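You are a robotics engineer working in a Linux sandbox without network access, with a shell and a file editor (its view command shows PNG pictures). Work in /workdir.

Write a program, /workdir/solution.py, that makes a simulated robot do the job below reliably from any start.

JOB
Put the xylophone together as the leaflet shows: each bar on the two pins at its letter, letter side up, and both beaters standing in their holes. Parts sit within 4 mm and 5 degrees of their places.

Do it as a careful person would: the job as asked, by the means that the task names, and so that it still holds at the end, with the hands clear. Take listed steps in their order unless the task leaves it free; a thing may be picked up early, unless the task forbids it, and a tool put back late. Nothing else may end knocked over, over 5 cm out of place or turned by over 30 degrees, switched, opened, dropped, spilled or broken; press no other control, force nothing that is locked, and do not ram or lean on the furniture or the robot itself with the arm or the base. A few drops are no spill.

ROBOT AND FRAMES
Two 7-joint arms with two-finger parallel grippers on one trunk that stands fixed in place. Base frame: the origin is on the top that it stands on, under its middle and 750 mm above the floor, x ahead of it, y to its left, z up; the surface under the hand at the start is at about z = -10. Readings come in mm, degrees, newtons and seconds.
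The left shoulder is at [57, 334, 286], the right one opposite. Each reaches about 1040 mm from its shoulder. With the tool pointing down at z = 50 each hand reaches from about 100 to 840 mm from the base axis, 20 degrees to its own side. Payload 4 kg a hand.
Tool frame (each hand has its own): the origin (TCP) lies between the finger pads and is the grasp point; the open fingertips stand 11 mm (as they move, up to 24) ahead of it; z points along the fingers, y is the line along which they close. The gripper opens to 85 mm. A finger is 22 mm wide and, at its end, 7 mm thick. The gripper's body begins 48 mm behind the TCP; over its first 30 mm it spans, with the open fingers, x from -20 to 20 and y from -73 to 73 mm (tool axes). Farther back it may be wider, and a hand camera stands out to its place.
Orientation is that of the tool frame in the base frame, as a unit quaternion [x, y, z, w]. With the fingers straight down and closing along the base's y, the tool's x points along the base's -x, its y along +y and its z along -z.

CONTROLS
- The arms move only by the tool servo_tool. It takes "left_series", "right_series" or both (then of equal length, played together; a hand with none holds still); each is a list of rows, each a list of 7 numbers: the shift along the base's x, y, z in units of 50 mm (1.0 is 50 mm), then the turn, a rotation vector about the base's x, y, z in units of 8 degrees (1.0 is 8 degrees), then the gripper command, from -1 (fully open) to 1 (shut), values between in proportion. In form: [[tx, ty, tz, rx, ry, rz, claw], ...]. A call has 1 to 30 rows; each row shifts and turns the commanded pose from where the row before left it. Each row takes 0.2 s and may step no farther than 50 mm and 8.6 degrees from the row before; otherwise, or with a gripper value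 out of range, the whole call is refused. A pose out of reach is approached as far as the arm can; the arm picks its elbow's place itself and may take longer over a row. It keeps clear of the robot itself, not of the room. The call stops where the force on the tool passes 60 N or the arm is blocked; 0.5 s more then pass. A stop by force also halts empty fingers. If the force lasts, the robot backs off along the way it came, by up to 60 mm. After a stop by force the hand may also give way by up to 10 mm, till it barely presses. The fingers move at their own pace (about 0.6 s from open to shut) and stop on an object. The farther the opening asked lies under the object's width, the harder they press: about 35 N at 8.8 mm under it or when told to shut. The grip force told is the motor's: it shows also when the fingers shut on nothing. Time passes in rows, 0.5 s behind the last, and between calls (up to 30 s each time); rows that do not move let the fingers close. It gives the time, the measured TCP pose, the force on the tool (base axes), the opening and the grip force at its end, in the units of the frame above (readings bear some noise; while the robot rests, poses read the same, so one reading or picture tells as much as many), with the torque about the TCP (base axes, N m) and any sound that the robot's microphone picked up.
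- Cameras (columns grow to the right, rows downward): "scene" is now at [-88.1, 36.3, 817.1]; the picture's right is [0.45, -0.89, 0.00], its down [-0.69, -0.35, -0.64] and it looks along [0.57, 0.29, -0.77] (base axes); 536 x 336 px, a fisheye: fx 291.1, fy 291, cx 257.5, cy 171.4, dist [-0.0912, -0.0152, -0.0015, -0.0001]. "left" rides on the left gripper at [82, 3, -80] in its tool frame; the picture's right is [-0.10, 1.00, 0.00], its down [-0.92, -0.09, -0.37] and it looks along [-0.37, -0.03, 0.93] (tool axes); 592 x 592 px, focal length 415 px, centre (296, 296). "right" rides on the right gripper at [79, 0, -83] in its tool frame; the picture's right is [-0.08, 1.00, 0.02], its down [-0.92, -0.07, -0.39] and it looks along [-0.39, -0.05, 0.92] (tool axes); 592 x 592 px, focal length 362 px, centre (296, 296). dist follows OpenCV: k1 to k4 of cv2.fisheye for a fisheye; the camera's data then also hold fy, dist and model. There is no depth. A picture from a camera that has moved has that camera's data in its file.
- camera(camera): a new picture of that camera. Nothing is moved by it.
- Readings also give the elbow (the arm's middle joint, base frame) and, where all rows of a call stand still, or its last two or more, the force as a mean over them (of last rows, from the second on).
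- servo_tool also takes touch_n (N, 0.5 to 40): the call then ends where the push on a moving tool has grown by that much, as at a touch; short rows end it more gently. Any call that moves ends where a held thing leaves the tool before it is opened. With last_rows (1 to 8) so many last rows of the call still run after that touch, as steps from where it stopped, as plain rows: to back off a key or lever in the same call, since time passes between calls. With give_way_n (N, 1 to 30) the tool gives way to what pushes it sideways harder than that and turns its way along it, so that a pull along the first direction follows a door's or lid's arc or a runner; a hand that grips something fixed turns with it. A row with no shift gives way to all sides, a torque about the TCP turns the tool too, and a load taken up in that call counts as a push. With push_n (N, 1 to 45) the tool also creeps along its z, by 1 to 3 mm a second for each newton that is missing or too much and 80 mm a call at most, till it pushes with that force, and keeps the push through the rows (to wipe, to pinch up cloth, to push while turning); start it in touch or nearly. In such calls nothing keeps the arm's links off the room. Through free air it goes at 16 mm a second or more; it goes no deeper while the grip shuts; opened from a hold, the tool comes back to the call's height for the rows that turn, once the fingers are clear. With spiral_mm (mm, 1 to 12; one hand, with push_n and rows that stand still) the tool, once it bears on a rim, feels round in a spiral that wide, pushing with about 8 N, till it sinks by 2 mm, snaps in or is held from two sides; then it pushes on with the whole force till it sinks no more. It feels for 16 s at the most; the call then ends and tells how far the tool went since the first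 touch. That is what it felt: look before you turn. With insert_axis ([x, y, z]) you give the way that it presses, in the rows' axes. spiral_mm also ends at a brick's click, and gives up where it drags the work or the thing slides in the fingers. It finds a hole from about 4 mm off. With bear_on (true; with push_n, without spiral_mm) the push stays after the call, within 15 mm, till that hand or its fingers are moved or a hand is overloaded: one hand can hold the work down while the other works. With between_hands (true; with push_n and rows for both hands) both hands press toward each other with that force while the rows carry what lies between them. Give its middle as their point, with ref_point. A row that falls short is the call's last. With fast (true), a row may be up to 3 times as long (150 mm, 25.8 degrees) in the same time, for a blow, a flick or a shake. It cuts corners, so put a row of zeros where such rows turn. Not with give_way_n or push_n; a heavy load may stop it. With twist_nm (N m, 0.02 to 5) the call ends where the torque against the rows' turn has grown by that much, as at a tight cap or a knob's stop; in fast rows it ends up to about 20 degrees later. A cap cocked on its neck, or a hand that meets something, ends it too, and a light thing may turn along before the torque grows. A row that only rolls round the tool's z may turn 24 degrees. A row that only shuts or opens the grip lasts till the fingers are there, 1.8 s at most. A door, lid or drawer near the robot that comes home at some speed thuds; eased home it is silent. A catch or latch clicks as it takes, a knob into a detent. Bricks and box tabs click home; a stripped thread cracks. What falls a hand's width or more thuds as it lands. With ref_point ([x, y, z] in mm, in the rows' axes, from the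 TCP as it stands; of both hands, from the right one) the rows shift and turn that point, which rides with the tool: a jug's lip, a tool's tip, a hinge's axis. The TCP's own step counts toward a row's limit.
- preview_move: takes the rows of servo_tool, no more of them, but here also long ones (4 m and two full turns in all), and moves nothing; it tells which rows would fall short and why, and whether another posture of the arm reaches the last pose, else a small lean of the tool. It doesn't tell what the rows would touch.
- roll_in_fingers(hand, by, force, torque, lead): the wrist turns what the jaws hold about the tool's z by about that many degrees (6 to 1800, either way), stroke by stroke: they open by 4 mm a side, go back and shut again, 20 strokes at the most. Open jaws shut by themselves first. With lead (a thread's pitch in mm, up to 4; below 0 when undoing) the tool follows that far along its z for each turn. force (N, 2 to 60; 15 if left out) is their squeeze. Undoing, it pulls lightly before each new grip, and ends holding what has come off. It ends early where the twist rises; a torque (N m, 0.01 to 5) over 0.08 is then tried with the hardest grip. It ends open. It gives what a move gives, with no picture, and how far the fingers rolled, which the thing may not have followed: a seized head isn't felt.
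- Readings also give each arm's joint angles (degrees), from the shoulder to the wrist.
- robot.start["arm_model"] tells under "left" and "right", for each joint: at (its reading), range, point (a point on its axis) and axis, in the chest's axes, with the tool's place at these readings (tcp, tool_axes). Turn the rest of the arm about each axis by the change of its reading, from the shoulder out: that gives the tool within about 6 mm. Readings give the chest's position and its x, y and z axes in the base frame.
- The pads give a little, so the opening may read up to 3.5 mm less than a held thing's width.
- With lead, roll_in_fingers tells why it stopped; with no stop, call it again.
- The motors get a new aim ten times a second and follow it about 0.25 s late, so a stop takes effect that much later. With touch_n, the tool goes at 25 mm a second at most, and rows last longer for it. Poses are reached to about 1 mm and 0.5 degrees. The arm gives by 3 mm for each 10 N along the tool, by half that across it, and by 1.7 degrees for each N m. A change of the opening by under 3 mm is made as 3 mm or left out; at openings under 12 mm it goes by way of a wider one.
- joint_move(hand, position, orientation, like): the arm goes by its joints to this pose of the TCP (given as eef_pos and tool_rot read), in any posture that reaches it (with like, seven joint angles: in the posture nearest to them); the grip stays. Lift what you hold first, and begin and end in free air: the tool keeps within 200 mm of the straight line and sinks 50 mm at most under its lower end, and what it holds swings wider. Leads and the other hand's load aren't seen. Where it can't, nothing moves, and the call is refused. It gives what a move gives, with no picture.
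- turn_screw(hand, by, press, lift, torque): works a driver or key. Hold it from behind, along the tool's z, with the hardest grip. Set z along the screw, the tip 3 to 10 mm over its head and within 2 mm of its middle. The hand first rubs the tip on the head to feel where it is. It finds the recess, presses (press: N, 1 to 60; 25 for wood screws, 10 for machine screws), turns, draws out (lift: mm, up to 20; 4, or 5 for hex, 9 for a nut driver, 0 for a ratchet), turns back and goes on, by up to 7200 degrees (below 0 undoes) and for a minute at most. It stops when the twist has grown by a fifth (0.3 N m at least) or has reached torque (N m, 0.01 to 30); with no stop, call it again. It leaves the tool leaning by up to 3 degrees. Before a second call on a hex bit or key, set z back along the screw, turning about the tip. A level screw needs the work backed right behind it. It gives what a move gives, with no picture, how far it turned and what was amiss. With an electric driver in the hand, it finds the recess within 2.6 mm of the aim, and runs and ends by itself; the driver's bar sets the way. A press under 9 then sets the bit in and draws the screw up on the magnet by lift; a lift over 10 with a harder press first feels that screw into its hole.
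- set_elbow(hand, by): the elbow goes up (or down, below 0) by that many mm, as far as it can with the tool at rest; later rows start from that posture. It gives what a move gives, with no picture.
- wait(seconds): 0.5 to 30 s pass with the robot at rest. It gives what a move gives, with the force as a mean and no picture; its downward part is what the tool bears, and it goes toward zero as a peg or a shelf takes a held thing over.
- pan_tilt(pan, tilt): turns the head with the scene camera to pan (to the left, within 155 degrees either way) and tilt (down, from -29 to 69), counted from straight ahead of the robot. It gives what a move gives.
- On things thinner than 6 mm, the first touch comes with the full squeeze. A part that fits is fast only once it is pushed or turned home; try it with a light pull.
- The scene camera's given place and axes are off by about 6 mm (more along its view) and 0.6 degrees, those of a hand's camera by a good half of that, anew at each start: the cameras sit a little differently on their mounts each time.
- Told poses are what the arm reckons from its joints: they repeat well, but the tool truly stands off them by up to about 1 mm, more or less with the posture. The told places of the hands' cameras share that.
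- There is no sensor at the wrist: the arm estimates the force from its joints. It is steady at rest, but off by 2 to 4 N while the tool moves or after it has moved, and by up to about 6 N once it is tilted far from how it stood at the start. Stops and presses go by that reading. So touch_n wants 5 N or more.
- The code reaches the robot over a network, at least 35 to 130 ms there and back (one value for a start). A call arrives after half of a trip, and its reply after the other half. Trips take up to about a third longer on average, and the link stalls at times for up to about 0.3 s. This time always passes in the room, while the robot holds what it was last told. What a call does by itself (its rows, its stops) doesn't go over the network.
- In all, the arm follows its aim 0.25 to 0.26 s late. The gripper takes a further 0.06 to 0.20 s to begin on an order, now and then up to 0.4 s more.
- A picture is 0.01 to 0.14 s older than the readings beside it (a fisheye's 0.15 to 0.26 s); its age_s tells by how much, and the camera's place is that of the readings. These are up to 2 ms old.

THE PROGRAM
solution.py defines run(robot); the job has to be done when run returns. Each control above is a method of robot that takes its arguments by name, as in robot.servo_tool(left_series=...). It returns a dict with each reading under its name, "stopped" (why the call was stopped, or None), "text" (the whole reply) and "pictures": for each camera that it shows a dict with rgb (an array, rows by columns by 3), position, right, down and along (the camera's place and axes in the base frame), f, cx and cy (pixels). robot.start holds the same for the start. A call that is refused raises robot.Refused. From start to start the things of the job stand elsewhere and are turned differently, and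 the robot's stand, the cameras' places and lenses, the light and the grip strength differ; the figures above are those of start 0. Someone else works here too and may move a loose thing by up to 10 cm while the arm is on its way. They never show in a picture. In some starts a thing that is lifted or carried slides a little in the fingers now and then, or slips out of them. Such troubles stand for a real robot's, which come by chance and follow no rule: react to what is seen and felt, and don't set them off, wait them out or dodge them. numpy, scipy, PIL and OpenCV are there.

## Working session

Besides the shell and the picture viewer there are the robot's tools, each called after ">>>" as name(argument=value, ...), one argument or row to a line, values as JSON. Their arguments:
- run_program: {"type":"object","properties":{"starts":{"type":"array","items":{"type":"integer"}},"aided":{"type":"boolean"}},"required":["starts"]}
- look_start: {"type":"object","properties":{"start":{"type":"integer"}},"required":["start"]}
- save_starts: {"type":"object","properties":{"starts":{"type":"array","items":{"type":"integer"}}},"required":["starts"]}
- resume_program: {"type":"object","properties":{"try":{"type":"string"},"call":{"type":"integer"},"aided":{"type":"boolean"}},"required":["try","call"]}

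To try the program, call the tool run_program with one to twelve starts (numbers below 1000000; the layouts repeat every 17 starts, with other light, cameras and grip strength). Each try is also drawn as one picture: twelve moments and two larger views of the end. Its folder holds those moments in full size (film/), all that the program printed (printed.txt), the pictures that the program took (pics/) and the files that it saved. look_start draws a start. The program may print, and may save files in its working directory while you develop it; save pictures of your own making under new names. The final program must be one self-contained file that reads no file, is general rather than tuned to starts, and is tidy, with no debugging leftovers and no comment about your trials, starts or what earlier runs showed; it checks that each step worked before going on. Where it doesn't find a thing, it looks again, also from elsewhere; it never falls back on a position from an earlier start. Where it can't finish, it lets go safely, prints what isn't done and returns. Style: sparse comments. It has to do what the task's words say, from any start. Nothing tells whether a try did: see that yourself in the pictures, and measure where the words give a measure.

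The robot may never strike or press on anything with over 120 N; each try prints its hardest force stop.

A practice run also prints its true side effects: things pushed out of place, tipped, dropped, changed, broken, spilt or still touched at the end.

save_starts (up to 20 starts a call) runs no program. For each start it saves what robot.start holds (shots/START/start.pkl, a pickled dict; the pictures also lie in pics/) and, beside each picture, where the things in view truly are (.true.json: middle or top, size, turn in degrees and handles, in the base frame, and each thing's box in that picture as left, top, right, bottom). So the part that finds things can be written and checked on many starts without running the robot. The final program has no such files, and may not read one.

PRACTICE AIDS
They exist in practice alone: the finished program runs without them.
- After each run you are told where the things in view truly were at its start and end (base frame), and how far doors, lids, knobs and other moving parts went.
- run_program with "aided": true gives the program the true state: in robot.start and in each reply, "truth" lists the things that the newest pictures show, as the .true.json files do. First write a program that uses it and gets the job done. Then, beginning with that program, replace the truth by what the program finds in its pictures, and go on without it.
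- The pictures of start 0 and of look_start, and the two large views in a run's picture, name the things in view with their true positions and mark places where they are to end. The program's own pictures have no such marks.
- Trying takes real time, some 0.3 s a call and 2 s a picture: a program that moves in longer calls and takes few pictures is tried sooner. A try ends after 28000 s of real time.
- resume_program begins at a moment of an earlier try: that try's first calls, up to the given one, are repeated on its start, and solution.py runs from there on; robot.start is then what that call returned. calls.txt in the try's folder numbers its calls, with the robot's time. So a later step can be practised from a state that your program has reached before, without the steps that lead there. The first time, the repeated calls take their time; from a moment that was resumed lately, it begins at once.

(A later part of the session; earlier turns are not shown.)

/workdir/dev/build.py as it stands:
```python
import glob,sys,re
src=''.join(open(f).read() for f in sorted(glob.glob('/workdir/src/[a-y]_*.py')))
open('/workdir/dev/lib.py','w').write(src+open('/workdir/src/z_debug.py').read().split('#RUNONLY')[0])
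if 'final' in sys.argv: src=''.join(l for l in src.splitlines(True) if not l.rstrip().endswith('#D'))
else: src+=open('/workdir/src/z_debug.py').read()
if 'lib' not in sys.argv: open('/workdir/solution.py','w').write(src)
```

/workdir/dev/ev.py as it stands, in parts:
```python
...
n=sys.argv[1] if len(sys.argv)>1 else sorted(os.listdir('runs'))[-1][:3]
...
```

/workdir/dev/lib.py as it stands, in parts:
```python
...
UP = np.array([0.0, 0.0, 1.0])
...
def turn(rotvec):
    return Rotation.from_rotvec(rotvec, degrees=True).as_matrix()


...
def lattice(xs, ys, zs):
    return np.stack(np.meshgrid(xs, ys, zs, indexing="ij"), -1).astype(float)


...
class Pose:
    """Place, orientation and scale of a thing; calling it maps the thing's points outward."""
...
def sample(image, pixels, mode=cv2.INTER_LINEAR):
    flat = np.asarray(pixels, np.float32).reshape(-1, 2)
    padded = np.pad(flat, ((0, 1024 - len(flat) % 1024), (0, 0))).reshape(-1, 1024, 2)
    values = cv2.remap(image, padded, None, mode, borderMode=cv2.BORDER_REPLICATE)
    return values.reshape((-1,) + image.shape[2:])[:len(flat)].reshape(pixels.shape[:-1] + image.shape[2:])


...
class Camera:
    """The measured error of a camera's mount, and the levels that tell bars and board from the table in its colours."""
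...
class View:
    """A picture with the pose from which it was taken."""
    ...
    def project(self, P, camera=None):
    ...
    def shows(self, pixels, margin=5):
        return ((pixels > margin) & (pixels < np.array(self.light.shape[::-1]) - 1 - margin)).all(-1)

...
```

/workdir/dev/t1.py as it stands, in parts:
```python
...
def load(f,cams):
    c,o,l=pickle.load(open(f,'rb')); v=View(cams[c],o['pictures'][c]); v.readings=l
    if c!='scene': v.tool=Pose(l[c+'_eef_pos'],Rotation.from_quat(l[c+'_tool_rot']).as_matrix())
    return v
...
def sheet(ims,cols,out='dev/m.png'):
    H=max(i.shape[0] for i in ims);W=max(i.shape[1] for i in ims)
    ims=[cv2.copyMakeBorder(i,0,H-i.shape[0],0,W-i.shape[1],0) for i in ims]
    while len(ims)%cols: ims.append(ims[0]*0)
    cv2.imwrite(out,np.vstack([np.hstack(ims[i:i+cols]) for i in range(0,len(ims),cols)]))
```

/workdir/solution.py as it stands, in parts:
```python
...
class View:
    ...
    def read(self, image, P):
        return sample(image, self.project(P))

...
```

```bash
cd /workdir && python3 dev/ev.py 045 | cut -c1-150; python3 dev/build.py final; cp solution.py dev/final_v4.py; python3 - <<'E'
import ast,re,collections
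src=open('/workdir/solution.py').read(); tree=ast.parse(src)
words=collections.Counter(re.findall(r'[A-Za-z_]\w*',src))
names={n.name for n in ast.walk(tree) if isinstance(n,(ast.FunctionDef,ast.ClassDef))}|{n.id for n in ast.walk(tree) if isinstance(n,ast.Name) and isinstance(n.ctx,ast.Store)}|{n.attr for n in ast.walk(tree) if isinstance(n,ast.Attribute) and isinstance(n.ctx,ast.Store)}
print('unused',[n for n in names if words[n]<2])
print('long',[i for i,l in enumerate(src.splitlines(),1) if len(l)>132], len(src.splitlines()))
print('leftovers',re.findall(r'(?<!np\.)\blog\(|#D|\bkeep\(|\bnote2?\(|dbg|traceback|pickle|\bopen\(',src))
import solution
E
diff dev/final_v3.py solution.py
```

```text
045_start48 t=786]  frame moved 0.8 bars<=2.0 beaters [(0.7, 0), (2.2, 0)] nudges | 14 12 6> 4 | 9 6 0> 13 0> 8 0> 14 0> 2 | 2 3
    BAR C v015 bar_relayings
    BAR f v070 TROUBLE it is not between the jaws
    BAR f v078 STRAY (([552.82, 312.3 , -0.27]), ([100.47, 0.16, -2.19]))
045_start89 t=733]  frame moved 0.8 bars<=2.1 beaters [(0.3, 0), (0.9, 0)] nudges | 11 11 0> 3 | 1 | 1 1
    BAR C v015 bar_relayings
    BAR H v052 !! 325.40 stopped in row 7 (right hand): the held thing left the tool; the commanded pose is now the
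    BAR H v052 TROUBLE stopped in row 7 (right hand): the held thing left the tool; the commanded pose is now the m
    BAR H v060 STRAY (([ 308.74, -587.69, 0.7 ]), ([-171.44, 0.03, 1.23]))
045_start102 t=805]  REV H frame moved 0.4 bars<=2.3 beaters [(1.5, 0), (1.5, 0)] nudges | 1 | 4 4 5> 15 0> 12 0> 12 0> 2 | 1 2
    BAR C v015 bar_relayings
    BAR G v040 TROUBLE it is not between the jaws
    BAR G v048 STRAY (([ 290.1 , -219.47, -2.76]), ([-173.4 , -0.04, -0.3 ]))
unused ['__matmul__', '__call__']
long [] 1971
leftovers []
25a26,27
> INK = [(0, 6.8), (0, 4), (5, 3.8), (6.8, 3), (-1.8, -4), (-6.8, -5.2), (1.2, -3.2),
>        (-5.2, 3.2), (-7, -3.2), (-4.8, 3.8), (2.5, 1.5), (5.5, -2)]
128a131,134
> def spun(pose, rotvec):
>     return Pose(pose.p, pose.R @ turn(rotvec), pose.scale)
> 
> 
438c444
< # A bar's own axes: origin in the middle of its lettered face, x along it, z out of that face.
---
> # A bar's own axes: origin in the middle of its lettered face, x along it toward the letter's top, z out of that face.
502a509,513
> def as_lettered(view, bar, k):
>     """The bar's pose the right way round: then its letter covers the point INK[k], else it does not."""
>     return max((bar, spun(bar, 180 * UP)), key=lambda pose: view.read(view.light, pose([*INK[k], 0])))
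> 
> 
521c532
<             bars[k] = bar
---
>             bars[k] = as_lettered(view, bar, k)
572,573c583,584
<     hole = np.array([HOLE_OFFSET[k], 0, 0])
<     along = np.linspace(-35, 55, 14)
---
>     camera_side = -np.sign(expected.R[:, 0] @ view.camera.R[:, 1])
>     hole, along = np.array([camera_side * HOLE_OFFSET[k], 0, 0]), camera_side * np.linspace(-35, 55, 14)
640c651
<     bar = bar if shows_letter(views[best], bar) else bar @ rolled(2)
---
>     bar = as_lettered(views[best], bar, k) if shows_letter(views[best], bar) else bar @ rolled(2)
888,889c899,900
<     def slot(self, k, yaw=90):
<         return self.frame @ Pose([SLOT_X[k], SLOT_Y, SEAT + BAR_HEIGHT], turn(yaw * UP))
---
>     def slot(self, k):
>         return self.frame @ Pose([SLOT_X[k], SLOT_Y, SEAT + BAR_HEIGHT], turn(90 * UP))
1164,1167d1174
< def spun(pose, rotvec):
<     return Pose(pose.p, pose.R @ turn(rotvec), pose.scale)
< 
< 
1208,1221c1215,1222
<     for lean, along in itertools.product((0, 10, 20, 30, 40, -10), places):
<         hold = pinch(lean, along, BAR_HEIGHT * bar.scale - 2.5, bar.scale)
<         takes, puts = [], []
<         for start, end in ((spun(bar, yaw * UP), spun(goal, yaw * UP)) for yaw in (0, 180)):
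<             takes += [(*taking, start) for taking in takings(table, start @ hold.inverse(), width, itself)]
<             tool = end @ hold.inverse()
<             body = table.gaps([tool], hand_spheres(width + 10)[16:], itself).min()
<             near = np.inf if body < 2 else max(0, 15 - body)
<             puts += [(near + max(strain(name, tool), strain(name, tool.shifted(55 * UP))), name, end) for name in SIDE]
<         for (taking, name, opening, start), (putting, other, end) in itertools.product(takes, puts):
<             if name == other:
<                 swing = np.linalg.norm(turn_between(start.R, end.R))
<                 cost = taking + putting + max(0.6 * lean, -1.5 * lean) + 0.5 * abs(along + 4) + 0.04 * swing
<                 found.append(Grasp(cost, name, opening, hold, start, end))
---
>     for lean, along, yaw in itertools.product((0, 10, 20, 30, 40, -10), places, (0, 180)):
>         hold = spun(pinch(lean, along, BAR_HEIGHT * bar.scale - 2.5, bar.scale), yaw * UP)
>         put = goal @ hold.inverse()
>         for taking, name, opening in takings(table, bar @ hold.inverse(), width, itself):
>             body = table.gaps([put], hand_spheres(width + 10)[16:], itself).min()
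>             putting = np.inf if body < 2 else max(0, 15 - body) + max(strain(name, put), strain(name, put.shifted(55 * UP)))
>             cost = taking + putting + max(0.6 * lean, -1.5 * lean) + 0.5 * abs(along + 4)
>             found.append(Grasp(cost, name, opening, hold, bar, goal))
1225a1227
>     """Ways to mount the bar so that its letter reads like those on the frame."""
1228a1231,1234
> def mountings_either_way(table, k):
>     return mountings(table, k) + bar_grasps(table, k, table.loose[k], spun(table.slot(k), 180 * UP))
> 
> 
1247,1248c1253,1254
<     spots = free_spots(table, bar, slot, Pose(BAR_HEIGHT * UP, np.eye(3)), bar_rim(k), (0, 90))
<     for spot in itertools.islice(spots, 0, 60, 5):
---
>     spots = free_spots(table, bar, slot, Pose(BAR_HEIGHT * UP, np.eye(3)), bar_rim(k), (0, 90, 180, 270))
>     for spot in itertools.islice(spots, 0, 120, 5):
1392c1398
<         self.tried, self.troubles = [], {}
---
>         self.tried, self.goes, self.troubles = [], [0] * 12, {}
1572,1573c1578,1581
<         plans = [(mountings, self.mount_bar), (bar_relayings, self.relay_bar)] if face_up else [(turnings, self.turn_bar)]
<         for ways, act in plans + [(draggings, self.drag_bar)]:
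---
>         self.goes[k] += 1
>         plans = [(mountings if self.goes[k] < 7 else mountings_either_way, self.mount_bar),
>                  (bar_relayings, self.relay_bar), (mountings_either_way, self.mount_bar)]
>         for ways, act in (plans if face_up else [(turnings, self.turn_bar)]) + [(draggings, self.drag_bar)]:
```

```bash
cd /workdir && cmp solution.py dev/final_v4.py && wc -l solution.py && cat dev/fin.py && cat dev/ends.py
```

```text
1971 solution.py
"""Reads lines: start; frame x y z yaw; 12 x (x y z yaw); 2 x (x y z)."""
import sys; sys.path.insert(0,'dev')
from t1 import *
from scipy.optimize import least_squares
for line in sys.stdin.read().strip().split('\n'):
    n=np.array(line.replace(';',' ').split(),float); f=n[1:5]; B=n[5:53].reshape(12,4); M=n[53:].reshape(2,3)
    pose=lambda x:Pose([f[0],f[1],0],turn(x[0]*UP),x[1])
    S=np.c_[SLOT_X,np.full(12,SLOT_Y),np.zeros(12)]
    x=least_squares(lambda x:(pose(x)(S)-B[:,:3])[:,:2].ravel(),[f[3],1],bounds=([f[3]-.5,.8],[f[3]+.5,1.2])).x
    e=np.linalg.norm((pose(x)(S)-B[:,:3])[:,:2],axis=1); a=np.abs(wrap(2*(B[:,3]-f[3]))/2)
    m=[np.linalg.norm((pose(x)(SOCKETS)-p)[:,:2],axis=1) for p in M]
    print(int(n[0]),f'bars<={e.max():.1f} mm, {a.max():.0f} deg, dz',((B[:,2]-f[2])-14.5*x[1]).round(1)[[B[:,2].argmin(),B[:,2].argmax()]],
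          'beaters',[(int(d.argmin()),float(d.min().round(1))) for d in m],'dz',((M[:,2]-f[2])-74.9*x[1]).round(1))
"""Top-down mosaic of the finished xylophone from the last pictures: start:x:y:z:yaw ..."""
import sys,json; sys.path.insert(0,'dev')
from t1 import *
ims=[]
for a in sys.argv[1:]:
    s,x,y,z,yaw=map(int,a.split(':')); run=sorted(glob.glob(f'runs/*_start{s}'))[-1]
    F=Pose([x,y,z+21],turn(yaw*UP)); P=F(lattice(np.arange(-235,235,.8),np.arange(135,-125,-.8),0)[:,:,0]).transpose(1,0,2); best=None
    for f in sorted(glob.glob(run+'/pics/*t.png'))[-9:]:
        d=json.load(open(f[:-3]+'json')); d['rgb']=cv2.imread(f)[...,::-1]; v=View(Camera('x'),d); q=v.project(P)
        im=sample(v.rgb,q,cv2.INTER_CUBIC)*v.shows(q,0)[...,None]; score=((im[...,0]>1.45*im[...,1])&(im[...,0]>35))[125:190].mean()
        if best is None or score>best[0]: best=(score,im)
    im=np.ascontiguousarray(np.clip(best[1][...,::-1]*1.3,0,255).astype(np.uint8)); cv2.putText(im,str(s),(250,24),0,.8,(255,255,0),2); ims.append(im)
sheet(ims,3)
```

>>> run_program(
  starts=[132,133,134],
)

```text
start 132: the program ran to its end; ended at 692 s after 482 calls; force stops 0; side effects: none; picture: runs/046_start132/film.png
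truly, at the start (base frame, mm): xylophone frame middle [276.0, -140.0, 28.0], turned 84.0 degrees; low c note bar middle [512.0, 344.0, -2.0], turned -111.0 degrees; low d note bar middle [192.0, -566.0, -2.0], turned 87.0 degrees; low e note bar middle [228.0, -393.0, -2.0], turned 86.0 degrees; low f note bar middle [132.0, -443.0, -2.0], turned 84.0 degrees; low g note bar middle [122.0, -495.0, -2.0], turned -97.0 degrees; low a note bar middle [367.0, 297.0, -2.0], turned -80.0 degrees; low h note bar middle [273.0, 137.0, -2.0], turned -100.0 degrees; high c note bar middle [332.0, 183.0, -2.0], turned 83.0 degrees; high d note bar middle [159.0, -656.0, -2.0], turned 82.0 degrees; high e note bar middle [586.0, 112.0, -2.0], turned -147.0 degrees; high f note bar middle [461.0, 185.0, -2.0], turned 16.0 degrees; high g note bar middle [293.0, 234.0, -2.0], turned 85.0 degrees; beater middle [426.0, -504.0, 0.0], turned -155.0 degrees; beater middle [476.0, -501.0, 11.0], turned 9.0 degrees; leaflet middle [602.0, -187.0, 122.0], turned -94.0 degrees
truly, at the end (base frame, mm): xylophone frame middle [276.0, -140.0, 28.0], turned 84.0 degrees; low c note bar middle [247.0, -337.0, 43.0], turned 84.0 degrees; low d note bar middle [250.0, -301.0, 43.0], turned 83.0 degrees; low e note bar middle [253.0, -265.0, 43.0], turned 85.0 degrees; low f note bar middle [258.0, -230.0, 43.0], turned 85.0 degrees; low g note bar middle [261.0, -193.0, 43.0], turned 83.0 degrees; low a note bar middle [266.0, -157.0, 43.0], turned 84.0 degrees; low h note bar middle [268.0, -121.0, 43.0], turned 85.0 degrees; high c note bar middle [273.0, -84.0, 43.0], turned 84.0 degrees; high d note bar middle [276.0, -49.0, 43.0], turned 84.0 degrees; high e note bar middle [280.0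, -12.0, 43.0], turned 84.0 degrees; high f note bar middle [284.0, 23.0, 43.0], turned 84.0 degrees; high g note bar middle [288.0, 59.0, 43.0], turned 84.0 degrees; beater middle [183.0, 8.0, 107.0], turned -11.0 degrees; beater middle [187.0, 73.0, 107.0], turned 168.0 degrees

start 133: the program ran to its end; ended at 727 s after 490 calls; force stops 0; side effects: none; picture: runs/046_start133/film.png
truly, at the start (base frame, mm): xylophone frame middle [253.0, -21.0, 28.0], turned 90.0 degrees; low c note bar middle [239.0, -395.0, 0.0], turned -92.0 degrees; low d note bar middle [311.0, 399.0, 0.0], turned -95.0 degrees; low e note bar middle [341.0, 462.0, 0.0], turned 91.0 degrees; low f note bar middle [249.0, -441.0, 0.0], turned 87.0 degrees; low g note bar middle [241.0, -343.0, 0.0], turned 87.0 degrees; low a note bar middle [289.0, 350.0, 0.0], turned 88.0 degrees; low h note bar middle [288.0, 293.0, 0.0], turned 85.0 degrees; high c note bar middle [298.0, 243.0, 0.0], turned -94.0 degrees; high d note bar middle [229.0, -289.0, 0.0], turned -100.0 degrees; high e note bar middle [460.0, 286.0, 0.0], turned -9.0 degrees; high f note bar middle [544.0, 256.0, 0.0], turned 11.0 degrees; high g note bar middle [235.0, -522.0, 0.0], turned -58.0 degrees; beater middle [430.0, -386.0, 13.0], turned -9.0 degrees; beater middle [474.0, -398.0, 13.0], turned -9.0 degrees; leaflet middle [555.0, -51.0, 116.0], turned -105.0 degrees
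truly, at the end (base frame, mm): xylophone frame middle [253.0, -21.0, 28.0], turned 90.0 degrees; low c note bar middle [243.0, -211.0, 43.0], turned 90.0 degrees; low d note bar middle [243.0, -176.0, 43.0], turned 89.0 degrees; low e note bar middle [242.0, -142.0, 43.0], turned 89.0 degrees; low f note bar middle [243.0, -107.0, 43.0], turned 90.0 degrees; low g note bar middle [243.0, -72.0, 43.0], turned 90.0 degrees; low a note bar middle [242.0, -38.0, 43.0], turned 90.0 degrees; low h note bar middle [244.0, -3.0, 43.0], turned 89.0 degrees; high c note bar middle [243.0, 31.0, 43.0], turned 90.0 degrees; high d note bar middle [244.0, 67.0, 43.0], turned 90.0 degrees; high e note bar middle [244.0, 100.0, 43.0], turned 90.0 degrees; high f note bar middle [244.0, 135.0, 43.0], turned 90.0 degrees; high g note bar middle [243.0, 171.0, 43.0], turned 91.0 degrees; beater middle [148.0, 173.0, 105.0], turned 38.0 degrees; beater middle [149.0, 112.0, 105.0], turned 171.0 degrees

start 134: the program ran to its end; ended at 699 s after 508 calls; force stops 0; side effects: none; picture: runs/046_start134/film.png
truly, at the start (base frame, mm): xylophone frame middle [221.0, 41.0, 34.0], turned -85.0 degrees; low c note bar middle [280.0, 505.0, 6.0], turned -69.0 degrees; low d note bar middle [242.0, 416.0, 6.0], turned -101.0 degrees; low e note bar middle [236.0, -217.0, 6.0], turned 92.0 degrees; low f note bar middle [485.0, 392.0, 6.0], turned 174.0 degrees; low g note bar middle [182.0, -505.0, 6.0], turned 103.0 degrees; low a note bar middle [391.0, 319.0, 6.0], turned -171.0 degrees; low h note bar middle [226.0, -277.0, 6.0], turned 91.0 degrees; high c note bar middle [259.0, 313.0, 6.0], turned -91.0 degrees; high d note bar middle [196.0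, -429.0, 6.0], turned 97.0 degrees; high e note bar middle [242.0, 366.0, 6.0], turned -95.0 degrees; high g note bar middle [268.0, -357.0, 6.0], turned 72.0 degrees; beater middle [380.0, -314.0, 18.0], turned 2.0 degrees; beater middle [425.0, -317.0, 18.0], turned 2.0 degrees; leaflet middle [607.0, -86.0, 142.0], turned -88.0 degrees; beater rest middle [403.0, -315.0, 10.0], turned -88.0 degrees
truly, at the end (base frame, mm): xylophone frame middle [221.0, 41.0, 34.0], turned -85.0 degrees; low c note bar middle [216.0, 231.0, 49.0], turned -85.0 degrees; low d note bar middle [218.0, 196.0, 49.0], turned -86.0 degrees; low e note bar middle [221.0, 162.0, 49.0], turned -87.0 degrees; low f note bar middle [224.0, 128.0, 49.0], turned -85.0 degrees; low g note bar middle [226.0, 93.0, 49.0], turned -87.0 degrees; low a note bar middle [229.0, 59.0, 49.0], turned -85.0 degrees; low h note bar middle [232.0, 24.0, 49.0], turned -85.0 degrees; high c note bar middle [234.0, -10.0, 49.0], turned -86.0 degrees; high d note bar middle [237.0, -43.0, 49.0], turned -86.0 degrees; high e note bar middle [241.0, -78.0, 49.0], turned -85.0 degrees; high f note bar middle [242.0, -112.0, 49.0], turned -85.0 degrees; high g note bar middle [245.0, -146.0, 49.0], turned -85.0 degrees; beater middle [340.0, -143.0, 110.0], turned 121.0 degrees; beater middle [335.0, -81.0, 110.0], turned -46.0 degrees
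```

```bash
cd /workdir && python3 dev/fin.py <<E
132; 276 -140 28 84; 247 -337 43 84 250 -301 43 83 253 -265 43 85 258 -230 43 85 261 -193 43 83 266 -157 43 84 268 -121 43 85 273 -84 43 84 276 -49 43 84 280 -12 43 84 284 23 43 84 288 59 43 84; 183 8 107 187 73 107
133; 253 -21 28 90; 243 -211 43 90 243 -176 43 89 242 -142 43 89 243 -107 43 90 243 -72 43 90 242 -38 43 90 244 -3 43 89 243 31 43 90 244 67 43 90 244 100 43 90 244 135 43 90 243 171 43 91; 148 173 105 149 112 105
134; 221 41 34 -85; 216 231 49 -85 218 196 49 -86 221 162 49 -87 224 128 49 -85 226 93 49 -87 229 59 49 -85 232 24 49 -85 234 -10 49 -86 237 -43 49 -86 241 -78 49 -85 242 -112 49 -85 245 -146 49 -85; 340 -143 110 335 -81 110
E
for s in 132 133 134; do echo == $s; cat runs/046_start$s/printed.txt; done
sed -i 's/\[-9:\]/[-4:]/' dev/ends.py
python3 dev/ends.py 132:276:-140:28:84 133:253:-21:28:90 134:221:41:34:-85
```

```text
132 bars<=1.1 mm, 1 deg, dz [-0.5 -0.5] beaters [(0, 1.8), (1, 1.3)] dz [-0.9 -0.9]
133 bars<=2.4 mm, 1 deg, dz [0.2 0.2] beaters [(1, 1.1), (0, 0.1)] dz [0.6 0.6]
134 bars<=2.0 mm, 2 deg, dz [0.3 0.3] beaters [(1, 0.8), (0, 1.0)] dz [0.3 0.3]
== 132
== 133
== 134
```

View /workdir/dev/m.png

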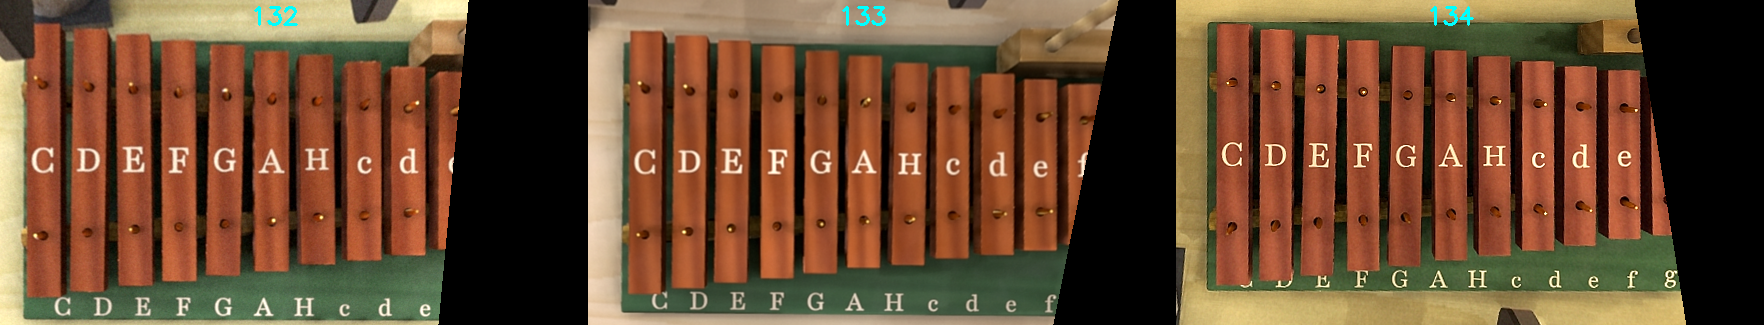

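```bash
cd /workdir && cat > dev/ends.py <<'E'
"""Top-down mosaic of the finished xylophone from the last pictures: start:x:y:z:yaw ..."""
import sys,json; sys.path.insert(0,'dev')
from t1 import *
ims=[]
for a in sys.argv[1:]:
    s,x,y,z,yaw=map(int,a.split(':')); run=sorted(glob.glob(f'runs/*_start{s}'))[-1]
    F=Pose([x,y,z+21],turn(yaw*UP)); P=F(lattice(np.arange(-235,235,.8),np.arange(135,-125,-.8),0)[:,:,0]).transpose(1,0,2)
    views=[]
    for f in sorted(glob.glob(run+'/pics/*t.png'))[-8:]:
        d=json.load(open(f[:-3]+'json')); d['rgb']=cv2.imread(f)[...,::-1]; v=View(Camera('x'),d); q=v.project(P)
        views.append(sample(v.rgb,q,cv2.INTER_CUBIC)*v.shows(q,0)[...,None])
    cut=int(P.shape[1]*.57); parts=[]
    for sl in (slice(0,cut),slice(cut,None)):
        sc=[((im[:,sl,0]>1.45*im[:,sl,1])&(im[:,sl,0]>35))[125:190].mean()+.01*i for i,im in enumerate(views)]
        parts.append(views[int(np.argmax(sc))][:,sl])
    im=np.hstack(parts)
    im=np.ascontiguousarray(np.clip(im[...,::-1]*1.3,0,255).astype(np.uint8)); cv2.putText(im,str(s),(250,24),0,.8,(255,255,0),2); ims.append(im)
sheet(ims,3)
E
python3 dev/ends.py 132:276:-140:28:84 133:253:-21:28:90 134:221:41:34:-85
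```

```text
(no output)
```

View /workdir/dev/m.png

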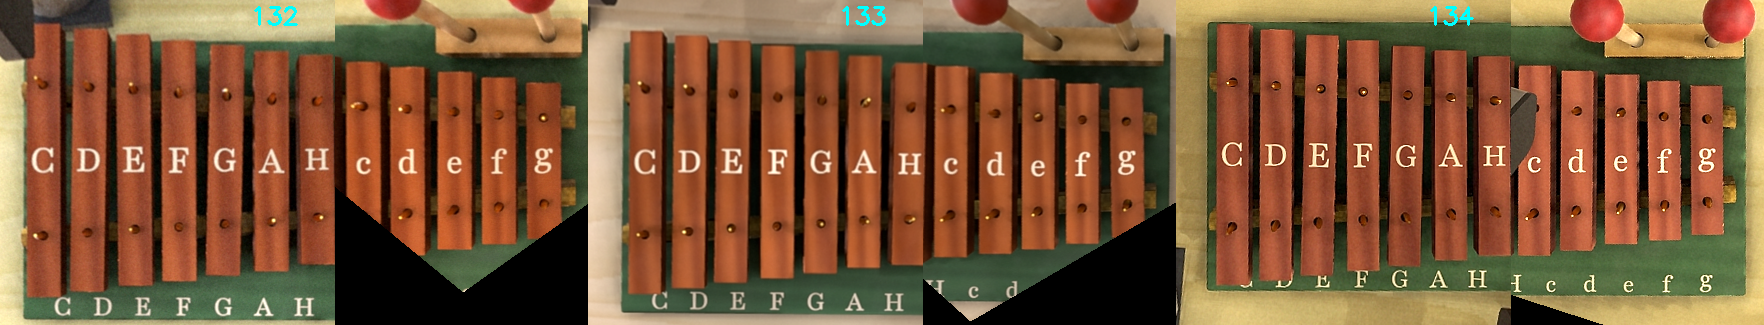

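>>> run_program(
  starts=[135,136,137],
)

```text
start 135: the program ran to its end; ended at 778 s after 547 calls; force stops 0; side effects: none; picture: runs/047_start135/film.png
truly, at the start (base frame, mm): xylophone frame middle [291.0, 90.0, 31.0], turned -90.0 degrees; low c note bar middle [397.0, 502.0, 5.0], turned 79.0 degrees; low d note bar middle [213.0, -353.0, 5.0], turned -94.0 degrees; low e note bar middle [303.0, -438.0, 5.0], turned 116.0 degrees; low f note bar middle [329.0, 578.0, 5.0], turned 71.0 degrees; low g note bar middle [210.0, -230.0, 5.0], turned -91.0 degrees; low a note bar middle [307.0, 387.0, 5.0], turned 90.0 degrees; low h note bar middle [611.0, 357.0, 5.0], turned 84.0 degrees; high c note bar middle [208.0, -301.0, 5.0], turned -89.0 degrees; high d note bar middle [175.0, -164.0, 5.0], turned -110.0 degrees; high e note bar middle [195.0, 440.0, 5.0], turned 111.0 degrees; high f note bar middle [427.0, 377.0, 5.0], turned -14.0 degrees; high g note bar middle [232.0, 338.0, 5.0], turned -92.0 degrees; beater middle [374.0, -238.0, 16.0], turned -12.0 degrees; beater middle [416.0, -251.0, 16.0], turned 168.0 degrees; leaflet middle [578.0, -42.0, 136.0], turned -91.0 degrees
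truly, at the end (base frame, mm): xylophone frame middle [291.0, 90.0, 31.0], turned -90.0 degrees; low c note bar middle [298.0, 267.0, 45.0], turned -89.0 degrees; low d note bar middle [299.0, 235.0, 45.0], turned -90.0 degrees; low e note bar middle [299.0, 202.0, 45.0], turned -90.0 degrees; low f note bar middle [299.0, 171.0, 45.0], turned -89.0 degrees; low g note bar middle [299.0, 138.0, 45.0], turned -90.0 degrees; low a note bar middle [299.0, 105.0, 45.0], turned -90.0 degrees; low h note bar middle [300.0, 74.0, 45.0], turned -90.0 degrees; high c note bar middle [300.0, 41.0, 45.0], turned -89.0 degrees; high d note bar middle [299.0, 8.0, 45.0], turned -90.0 degrees; high e note bar middle [300.0, -23.0, 45.0], turned -90.0 degrees; high f note bar middle [301.0, -56.0, 45.0], turned -90.0 degrees; high g note bar middle [300.0, -87.0, 45.0], turned -90.0 degrees; beater middle [389.0, -32.0, 102.0], turned 167.0 degrees; beater middle [390.0, -90.0, 102.0], turned 80.0 degrees
Setback with bar E: stopped in row 11 (right hand): the held thing left the tool; the commanded pose is now the measured one.

start 136: the program ran to its end; ended at 662 s after 477 calls; force stops 0; side effects: none; picture: runs/047_start136/film.png
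truly, at the start (base frame, mm): xylophone frame middle [284.0, 165.0, 25.0], turned -84.0 degrees; low c note bar middle [161.0, 423.0, -3.0], turned 91.0 degrees; low d note bar middle [235.0, 586.0, -3.0], turned 98.0 degrees; low e note bar middle [257.0, -174.0, -3.0], turned -83.0 degrees; low f note bar middle [283.0, 676.0, -3.0], turned -84.0 degrees; low g note bar middle [231.0, -220.0, -3.0], turned 97.0 degrees; low a note bar middle [285.0, -123.0, -3.0], turned 94.0 degrees; high c note bar middle [401.0, -334.0, -3.0], turned 84.0 degrees; high d note bar middle [294.0, -267.0, -3.0], turned 90.0 degrees; high e note bar middle [336.0, 495.0, -3.0], turned -6.0 degrees; high f note bar middle [505.0, 496.0, -3.0], turned -170.0 degrees; high g note bar middle [232.0, 473.0, -3.0], turned -98.0 degrees; beater middle [433.0, -164.0, 9.0], turned -7.0 degrees; beater middle [477.0, -174.0, 9.0], turned -7.0 degrees; beater rest middle [455.0, -169.0, 1.0], turned -97.0 degrees; leaflet middle [557.0, 178.0, 123.0], turned -90.0 degrees
truly, at the end (base frame, mm): xylophone frame middle [284.0, 165.0, 25.0], turned -84.0 degrees; low c note bar middle [274.0, 351.0, 39.0], turned -84.0 degrees; low d note bar middle [278.0, 318.0, 39.0], turned -83.0 degrees; low e note bar middle [281.0, 285.0, 39.0], turned -84.0 degrees; low f note bar middle [284.0, 250.0, 39.0], turned -83.0 degrees; low g note bar middle [288.0, 217.0, 39.0], turned -83.0 degrees; low a note bar middle [291.0, 182.0, 39.0], turned -84.0 degrees; low h note bar middle [296.0, 149.0, 39.0], turned 97.0 degrees; high c note bar middle [299.0, 116.0, 39.0], turned -83.0 degrees; high d note bar middle [302.0, 81.0, 39.0], turned -84.0 degrees; high e note bar middle [305.0, 48.0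, 39.0], turned -82.0 degrees; high f note bar middle [310.0, 14.0, 39.0], turned -83.0 degrees; high g note bar middle [313.0, -20.0, 39.0], turned -84.0 degrees; beater middle [406.0, -12.0, 99.0], turned -59.0 degrees; beater middle [401.0, 46.0, 99.0], turned 120.0 degrees

start 137: the program ran to its end; ended at 774 s after 545 calls; force stops 0; side effects: none; picture: runs/047_start137/film.png
truly, at the start (base frame, mm): xylophone frame middle [260.0, 15.0, 33.0], turned -95.0 degrees; low c note bar middle [186.0, -420.0, 4.0], turned -101.0 degrees; low d note bar middle [159.0, -499.0, 4.0], turned -88.0 degrees; low e note bar middle [315.0, 440.0, 4.0], turned -95.0 degrees; low f note bar middle [262.0, 389.0, 4.0], turned 85.0 degrees; low g note bar middle [572.0, 298.0, 4.0], turned 53.0 degrees; low a note bar middle [128.0, -236.0, 4.0], turned 85.0 degrees; low h note bar middle [388.0, 511.0, 4.0], turned -92.0 degrees; high c note bar middle [388.0, 324.0, 4.0], turned -5.0 degrees; high d note bar middle [221.0, -302.0, 4.0], turned 84.0 degrees; high e note bar middle [213.0, -360.0, 4.0], turned 84.0 degrees; high f note bar middle [199.0, 298.0, 4.0], turned -93.0 degrees; high g note bar middle [217.0, 345.0, 4.0], turned 86.0 degrees; beater middle [346.0, -346.0, 6.0], turned -19.0 degrees; beater middle [393.0, -352.0, 14.0], turned 16.0 degrees; leaflet middle [571.0, -53.0, 124.0], turned -91.0 degrees
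truly, at the end (base frame, mm): xylophone frame middle [260.0, 15.0, 33.0], turned -95.0 degrees; low c note bar middle [287.0, 214.0, 49.0], turned -95.0 degrees; low d note bar middle [285.0, 178.0, 49.0], turned -96.0 degrees; low e note bar middle [282.0, 141.0, 49.0], turned -95.0 degrees; low f note bar middle [278.0, 105.0, 49.0], turned -95.0 degrees; low g note bar middle [275.0, 69.0, 49.0], turned -95.0 degrees; low a note bar middle [271.0, 31.0, 49.0], turned -95.0 degrees; low h note bar middle [268.0, -4.0, 49.0], turned -95.0 degrees; high c note bar middle [265.0, -41.0, 49.0], turned -95.0 degrees; high d note bar middle [261.0, -77.0, 49.0], turned -95.0 degrees; high e note bar middle [257.0, -114.0, 49.0], turned -95.0 degrees; high f note bar middle [254.0, -150.0, 49.0], turned -97.0 degrees; high g note bar middle [250.0, -186.0, 49.0], turned -95.0 degrees; beater middle [351.0, -199.0, 113.0], turned 107.0 degrees; beater middle [356.0, -134.0, 113.0], turned -56.0 degrees
Setback with bar A: it is not between the jaws.
```

```bash
cd /workdir && cmp solution.py dev/final_v4.py && python3 dev/fin.py <<E
135; 291 90 31 -90; 298 267 45 -89 299 235 45 -90 299 202 45 -90 299 171 45 -89 299 138 45 -90 299 105 45 -90 300 74 45 -90 300 41 45 -89 299 8 45 -90 300 -23 45 -90 301 -56 45 -90 300 -87 45 -90; 389 -32 102 390 -90 102
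136; 284 165 25 -84; 274 351 39 -84 278 318 39 -83 281 285 39 -84 284 250 39 -83 288 217 39 -83 291 182 39 -84 296 149 39 97 299 116 39 -83 302 81 39 -84 305 48 39 -82 310 14 39 -83 313 -20 39 -84; 406 -12 99 401 46 99
137; 260 15 33 -95; 287 214 49 -95 285 178 49 -96 282 141 49 -95 278 105 49 -95 275 69 49 -95 271 31 49 -95 268 -4 49 -95 265 -41 49 -95 261 -77 49 -95 257 -114 49 -95 254 -150 49 -97 250 -186 49 -95; 351 -199 113 356 -134 113
E
for s in 135 136 137; do echo == $s; cat runs/047_start$s/printed.txt; done
python3 dev/ends.py 135:291:90:31:-90 136:284:165:25:-84 137:260:15:33:-95
```

```text
135 bars<=1.5 mm, 1 deg, dz [0.2 0.2] beaters [(0, 0.9), (1, 0.8)] dz [-0.1 -0.1]
136 bars<=1.8 mm, 2 deg, dz [-0.5 -0.5] beaters [(1, 1.2), (0, 1.7)] dz [-0.8 -0.8]
137 bars<=1.4 mm, 2 deg, dz [0.4 0.4] beaters [(1, 0.4), (0, 0.9)] dz [-0.6 -0.6]
== 135
Setback with bar E: stopped in row 11 (right hand): the held thing left the tool; the commanded pose is now the measured one.
== 136
== 137
Setback with bar A: it is not between the jaws.
```

View /workdir/dev/m.png

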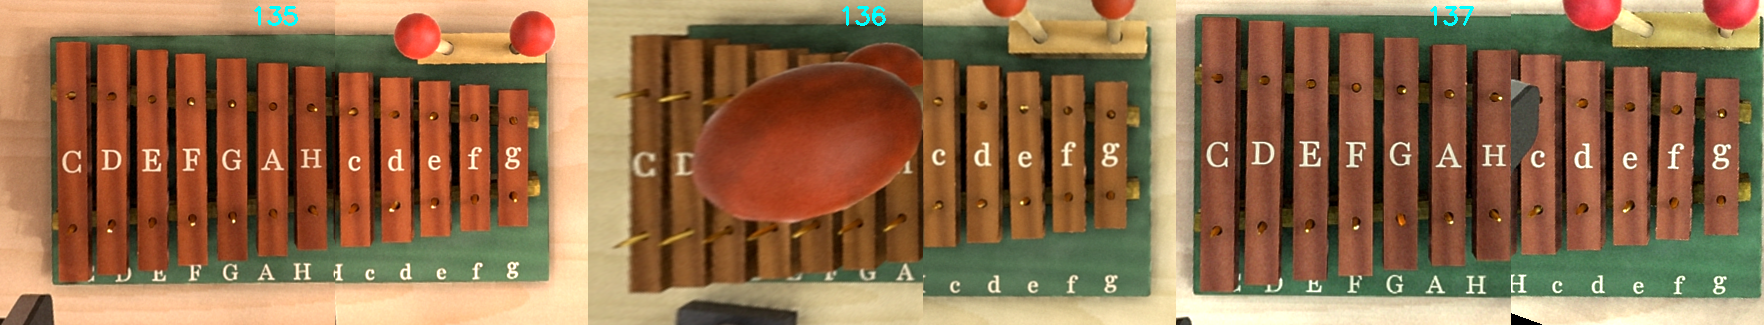

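```bash
cd /workdir && sed -i 's/\.mean()+\.01\*i for/.mean()+.06*i for/; s/>1\.45\*im/>1.3*im/' dev/ends.py && python3 dev/ends.py 136:284:165:25:-84
```

```text
(no output)
```

View /workdir/dev/m.png

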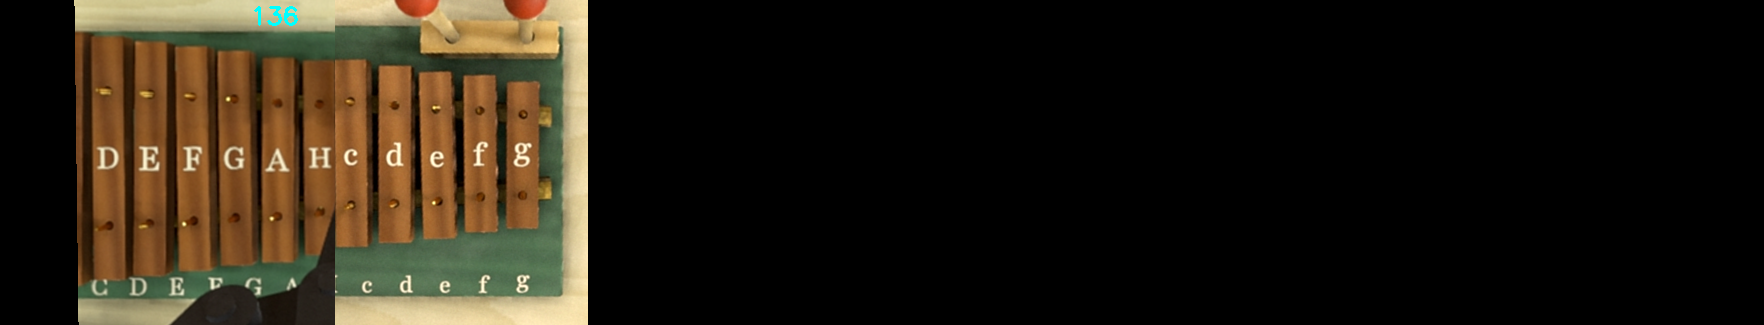

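>>> run_program(
  starts=[138,139,140],
)

```text
start 138: the program ran to its end; ended at 757 s after 543 calls; force stops 0; side effects: none; picture: runs/048_start138/film.png
truly, at the start (base frame, mm): xylophone frame middle [317.0, -9.0, 28.0], turned -88.0 degrees; low c note bar middle [290.0, 438.0, -2.0], turned 86.0 degrees; low d note bar middle [224.0, 259.0, -2.0], turned 96.0 degrees; low e note bar middle [267.0, -277.0, -2.0], turned -90.0 degrees; low f note bar middle [268.0, -501.0, -2.0], turned 103.0 degrees; low g note bar middle [401.0, -567.0, -2.0], turned -91.0 degrees; low a note bar middle [222.0, 305.0, -2.0], turned 94.0 degrees; low h note bar middle [274.0, 376.0, -2.0], turned -91.0 degrees; high c note bar middle [288.0, -341.0, -2.0], turned 93.0 degrees; high d note bar middle [319.0, -420.0, -2.0], turned 90.0 degrees; high e note bar middle [235.0, 498.0, -2.0], turned -87.0 degrees; high f note bar middle [400.0, 313.0, -2.0], turned 1.0 degrees; high g note bar middle [508.0, 331.0, -2.0], turned 21.0 degrees; beater middle [428.0, -358.0, 11.0], turned -2.0 degrees; beater middle [476.0, -365.0, 11.0], turned -2.0 degrees; beater rest middle [452.0, -361.0, 2.0], turned -92.0 degrees
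truly, at the end (base frame, mm): xylophone frame middle [317.0, -9.0, 28.0], turned -88.0 degrees; low c note bar middle [320.0, 192.0, 43.0], turned -89.0 degrees; low d note bar middle [322.0, 155.0, 43.0], turned -88.0 degrees; low e note bar middle [323.0, 119.0, 43.0], turned -88.0 degrees; low f note bar middle [323.0, 82.0, 43.0], turned -88.0 degrees; low g note bar middle [325.0, 45.0, 43.0], turned -88.0 degrees; low a note bar middle [326.0, 10.0, 43.0], turned -87.0 degrees; low h note bar middle [327.0, -28.0, 43.0], turned 93.0 degrees; high c note bar middle [328.0, -64.0, 43.0], turned -88.0 degrees; high d note bar middle [330.0, -100.0, 43.0], turned -89.0 degrees; high e note bar middle [331.0, -137.0, 43.0], turned -88.0 degrees; high f note bar middle [333.0, -173.0, 43.0], turned -89.0 degrees; high g note bar middle [333.0, -211.0, 43.0], turned -88.0 degrees; beater middle [433.0, -210.0, 108.0], turned 119.0 degrees; beater middle [432.0, -145.0, 108.0], turned -62.0 degrees
Setback with bar C: it is not between the jaws.

start 139: the program ran to its end; ended at 628 s after 463 calls; force stops 0; side effects: none; picture: runs/048_start139/film.png
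truly, at the start (base frame, mm): xylophone frame middle [277.0, -99.0, 27.0], turned -75.0 degrees; low c note bar middle [361.0, -593.0, -2.0], turned 108.0 degrees; low d note bar middle [338.0, -426.0, -2.0], turned -87.0 degrees; low e note bar middle [237.0, 255.0, -2.0], turned 77.0 degrees; low f note bar middle [340.0, 432.0, -2.0], turned -88.0 degrees; low g note bar middle [270.0, -475.0, -2.0], turned 92.0 degrees; low a note bar middle [227.0, -546.0, -2.0], turned 102.0 degrees; low h note bar middle [169.0, 203.0, -2.0], turned -87.0 degrees; high c note bar middle [263.0, -383.0, -2.0], turned 102.0 degrees; high d note bar middle [240.0, 161.0, -2.0], turned 94.0 degrees; high e note bar middle [252.0, 342.0, -2.0], turned -92.0 degrees; high f note bar middle [375.0, 234.0, -2.0], turned 4.0 degrees; high g note bar middle [550.0, 184.0, -2.0], turned 83.0 degrees; beater middle [515.0, -448.0, 10.0], turned -4.0 degrees; beater middle [561.0, -455.0, 0.0], turned -20.0 degrees; leaflet middle [597.0, -136.0, 114.0], turned -85.0 degrees
truly, at the end (base frame, mm): xylophone frame middle [277.0, -99.0, 27.0], turned -75.0 degrees; low c note bar middle [232.0, 93.0, 42.0], turned -74.0 degrees; low d note bar middle [243.0, 58.0, 42.0], turned -74.0 degrees; low e note bar middle [253.0, 23.0, 42.0], turned -74.0 degrees; low f note bar middle [263.0, -10.0, 42.0], turned -74.0 degrees; low g note bar middle [272.0, -45.0, 42.0], turned -74.0 degrees; low a note bar middle [281.0, -79.0, 42.0], turned -73.0 degrees; low h note bar middle [291.0, -114.0, 42.0], turned -75.0 degrees; high c note bar middle [300.0, -149.0, 42.0], turned -73.0 degrees; high d note bar middle [310.0, -182.0, 42.0], turned -75.0 degrees; high e note bar middle [319.0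, -217.0, 42.0], turned -74.0 degrees; high f note bar middle [329.0, -252.0, 42.0], turned -75.0 degrees; high g note bar middle [338.0, -287.0, 42.0], turned -75.0 degrees; beater middle [416.0, -202.0, 105.0], turned -48.0 degrees; beater middle [435.0, -262.0, 105.0], turned 115.0 degrees

start 140: the program ran to its end; ended at 731 s after 506 calls; force stops 0; side effects: none; picture: runs/048_start140/film.png
truly, at the start (base frame, mm): xylophone frame middle [259.0, -175.0, 29.0], turned 89.0 degrees; low c note bar middle [212.0, 263.0, 2.0], turned -92.0 degrees; low d note bar middle [304.0, -563.0, 2.0], turned 105.0 degrees; low e note bar middle [262.0, 199.0, 2.0], turned 87.0 degrees; low f note bar middle [480.0, 290.0, 2.0], turned 68.0 degrees; low g note bar middle [147.0, -681.0, 2.0], turned -23.0 degrees; low a note bar middle [255.0, -439.0, 2.0], turned 92.0 degrees; low h note bar middle [312.0, -612.0, 2.0], turned 99.0 degrees; high c note bar middle [173.0, 139.0, 2.0], turned -73.0 degrees; high d note bar middle [393.0, 137.0, 2.0], turned 7.0 degrees; high e note bar middle [504.0, 104.0, 2.0], turned 50.0 degrees; high f note bar middle [285.0, 85.0, 2.0], turned -88.0 degrees; high g note bar middle [264.0, -492.0, 2.0], turned 94.0 degrees; beater middle [485.0, -539.0, 4.0], turned 17.0 degrees; beater middle [524.0, -518.0, 14.0], turned 33.0 degrees; leaflet middle [640.0, -187.0, 138.0], turned -87.0 degrees
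truly, at the end (base frame, mm): xylophone frame middle [259.0, -175.0, 29.0], turned 89.0 degrees; low c note bar middle [247.0, -358.0, 43.0], turned 89.0 degrees; low d note bar middle [247.0, -325.0, 43.0], turned 90.0 degrees; low e note bar middle [248.0, -290.0, 43.0], turned 89.0 degrees; low f note bar middle [249.0, -257.0, 43.0], turned 88.0 degrees; low g note bar middle [249.0, -225.0, 43.0], turned 88.0 degrees; low a note bar middle [251.0, -191.0, 43.0], turned 88.0 degrees; low h note bar middle [251.0, -158.0, 43.0], turned 89.0 degrees; high c note bar middle [252.0, -124.0, 43.0], turned 89.0 degrees; high d note bar middle [252.0, -92.0, 43.0], turned 89.0 degrees; high e note bar middle [252.0, -56.0, 43.0], turned 89.0 degrees; high f note bar middle [254.0, -24.0, 43.0], turned 89.0 degrees; high g note bar middle [254.0, 10.0, 43.0], turned 89.0 degrees; beater middle [161.0, -44.0, 102.0], turned 6.0 degrees; beater middle [162.0, 15.0, 102.0], turned -157.0 degrees
```

```bash
cd /workdir && python3 dev/fin.py <<E
138; 317 -9 28 -88; 320 192 43 -89 322 155 43 -88 323 119 43 -88 323 82 43 -88 325 45 43 -88 326 10 43 -87 327 -28 43 93 328 -64 43 -88 330 -100 43 -89 331 -137 43 -88 333 -173 43 -89 333 -211 43 -88; 433 -210 108 432 -145 108
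139; 277 -99 27 -75; 232 93 42 -74 243 58 42 -74 253 23 42 -74 263 -10 42 -74 272 -45 42 -74 281 -79 42 -73 291 -114 42 -75 300 -149 42 -73 310 -182 42 -75 319 -217 42 -74 329 -252 42 -75 338 -287 42 -75; 416 -202 105 435 -262 105
140; 259 -175 29 89; 247 -358 43 89 247 -325 43 90 248 -290 43 89 249 -257 43 88 249 -225 43 88 251 -191 43 88 251 -158 43 89 252 -124 43 89 252 -92 43 89 252 -56 43 89 254 -24 43 89 254 10 43 89; 161 -44 102 162 15 102
E
sed -i 's/\.mean()+\.06\*i for/.mean()+.02*i for/' dev/ends.py
python3 dev/ends.py 138:317:-9:28:-88 139:277:-99:27:-75 140:259:-175:29:89
```

```text
138 bars<=1.5 mm, 1 deg, dz [-0.6 -0.6] beaters [(1, 0.9), (0, 0.3)] dz [-0.6 -0.6]
139 bars<=1.3 mm, 2 deg, dz [-0.3 -0.3] beaters [(0, 1.4), (1, 1.1)] dz [-0.8 -0.8]
140 bars<=2.1 mm, 1 deg, dz [-0.3 -0.3] beaters [(0, 1.2), (1, 1.2)] dz [-0.6 -0.6]
```

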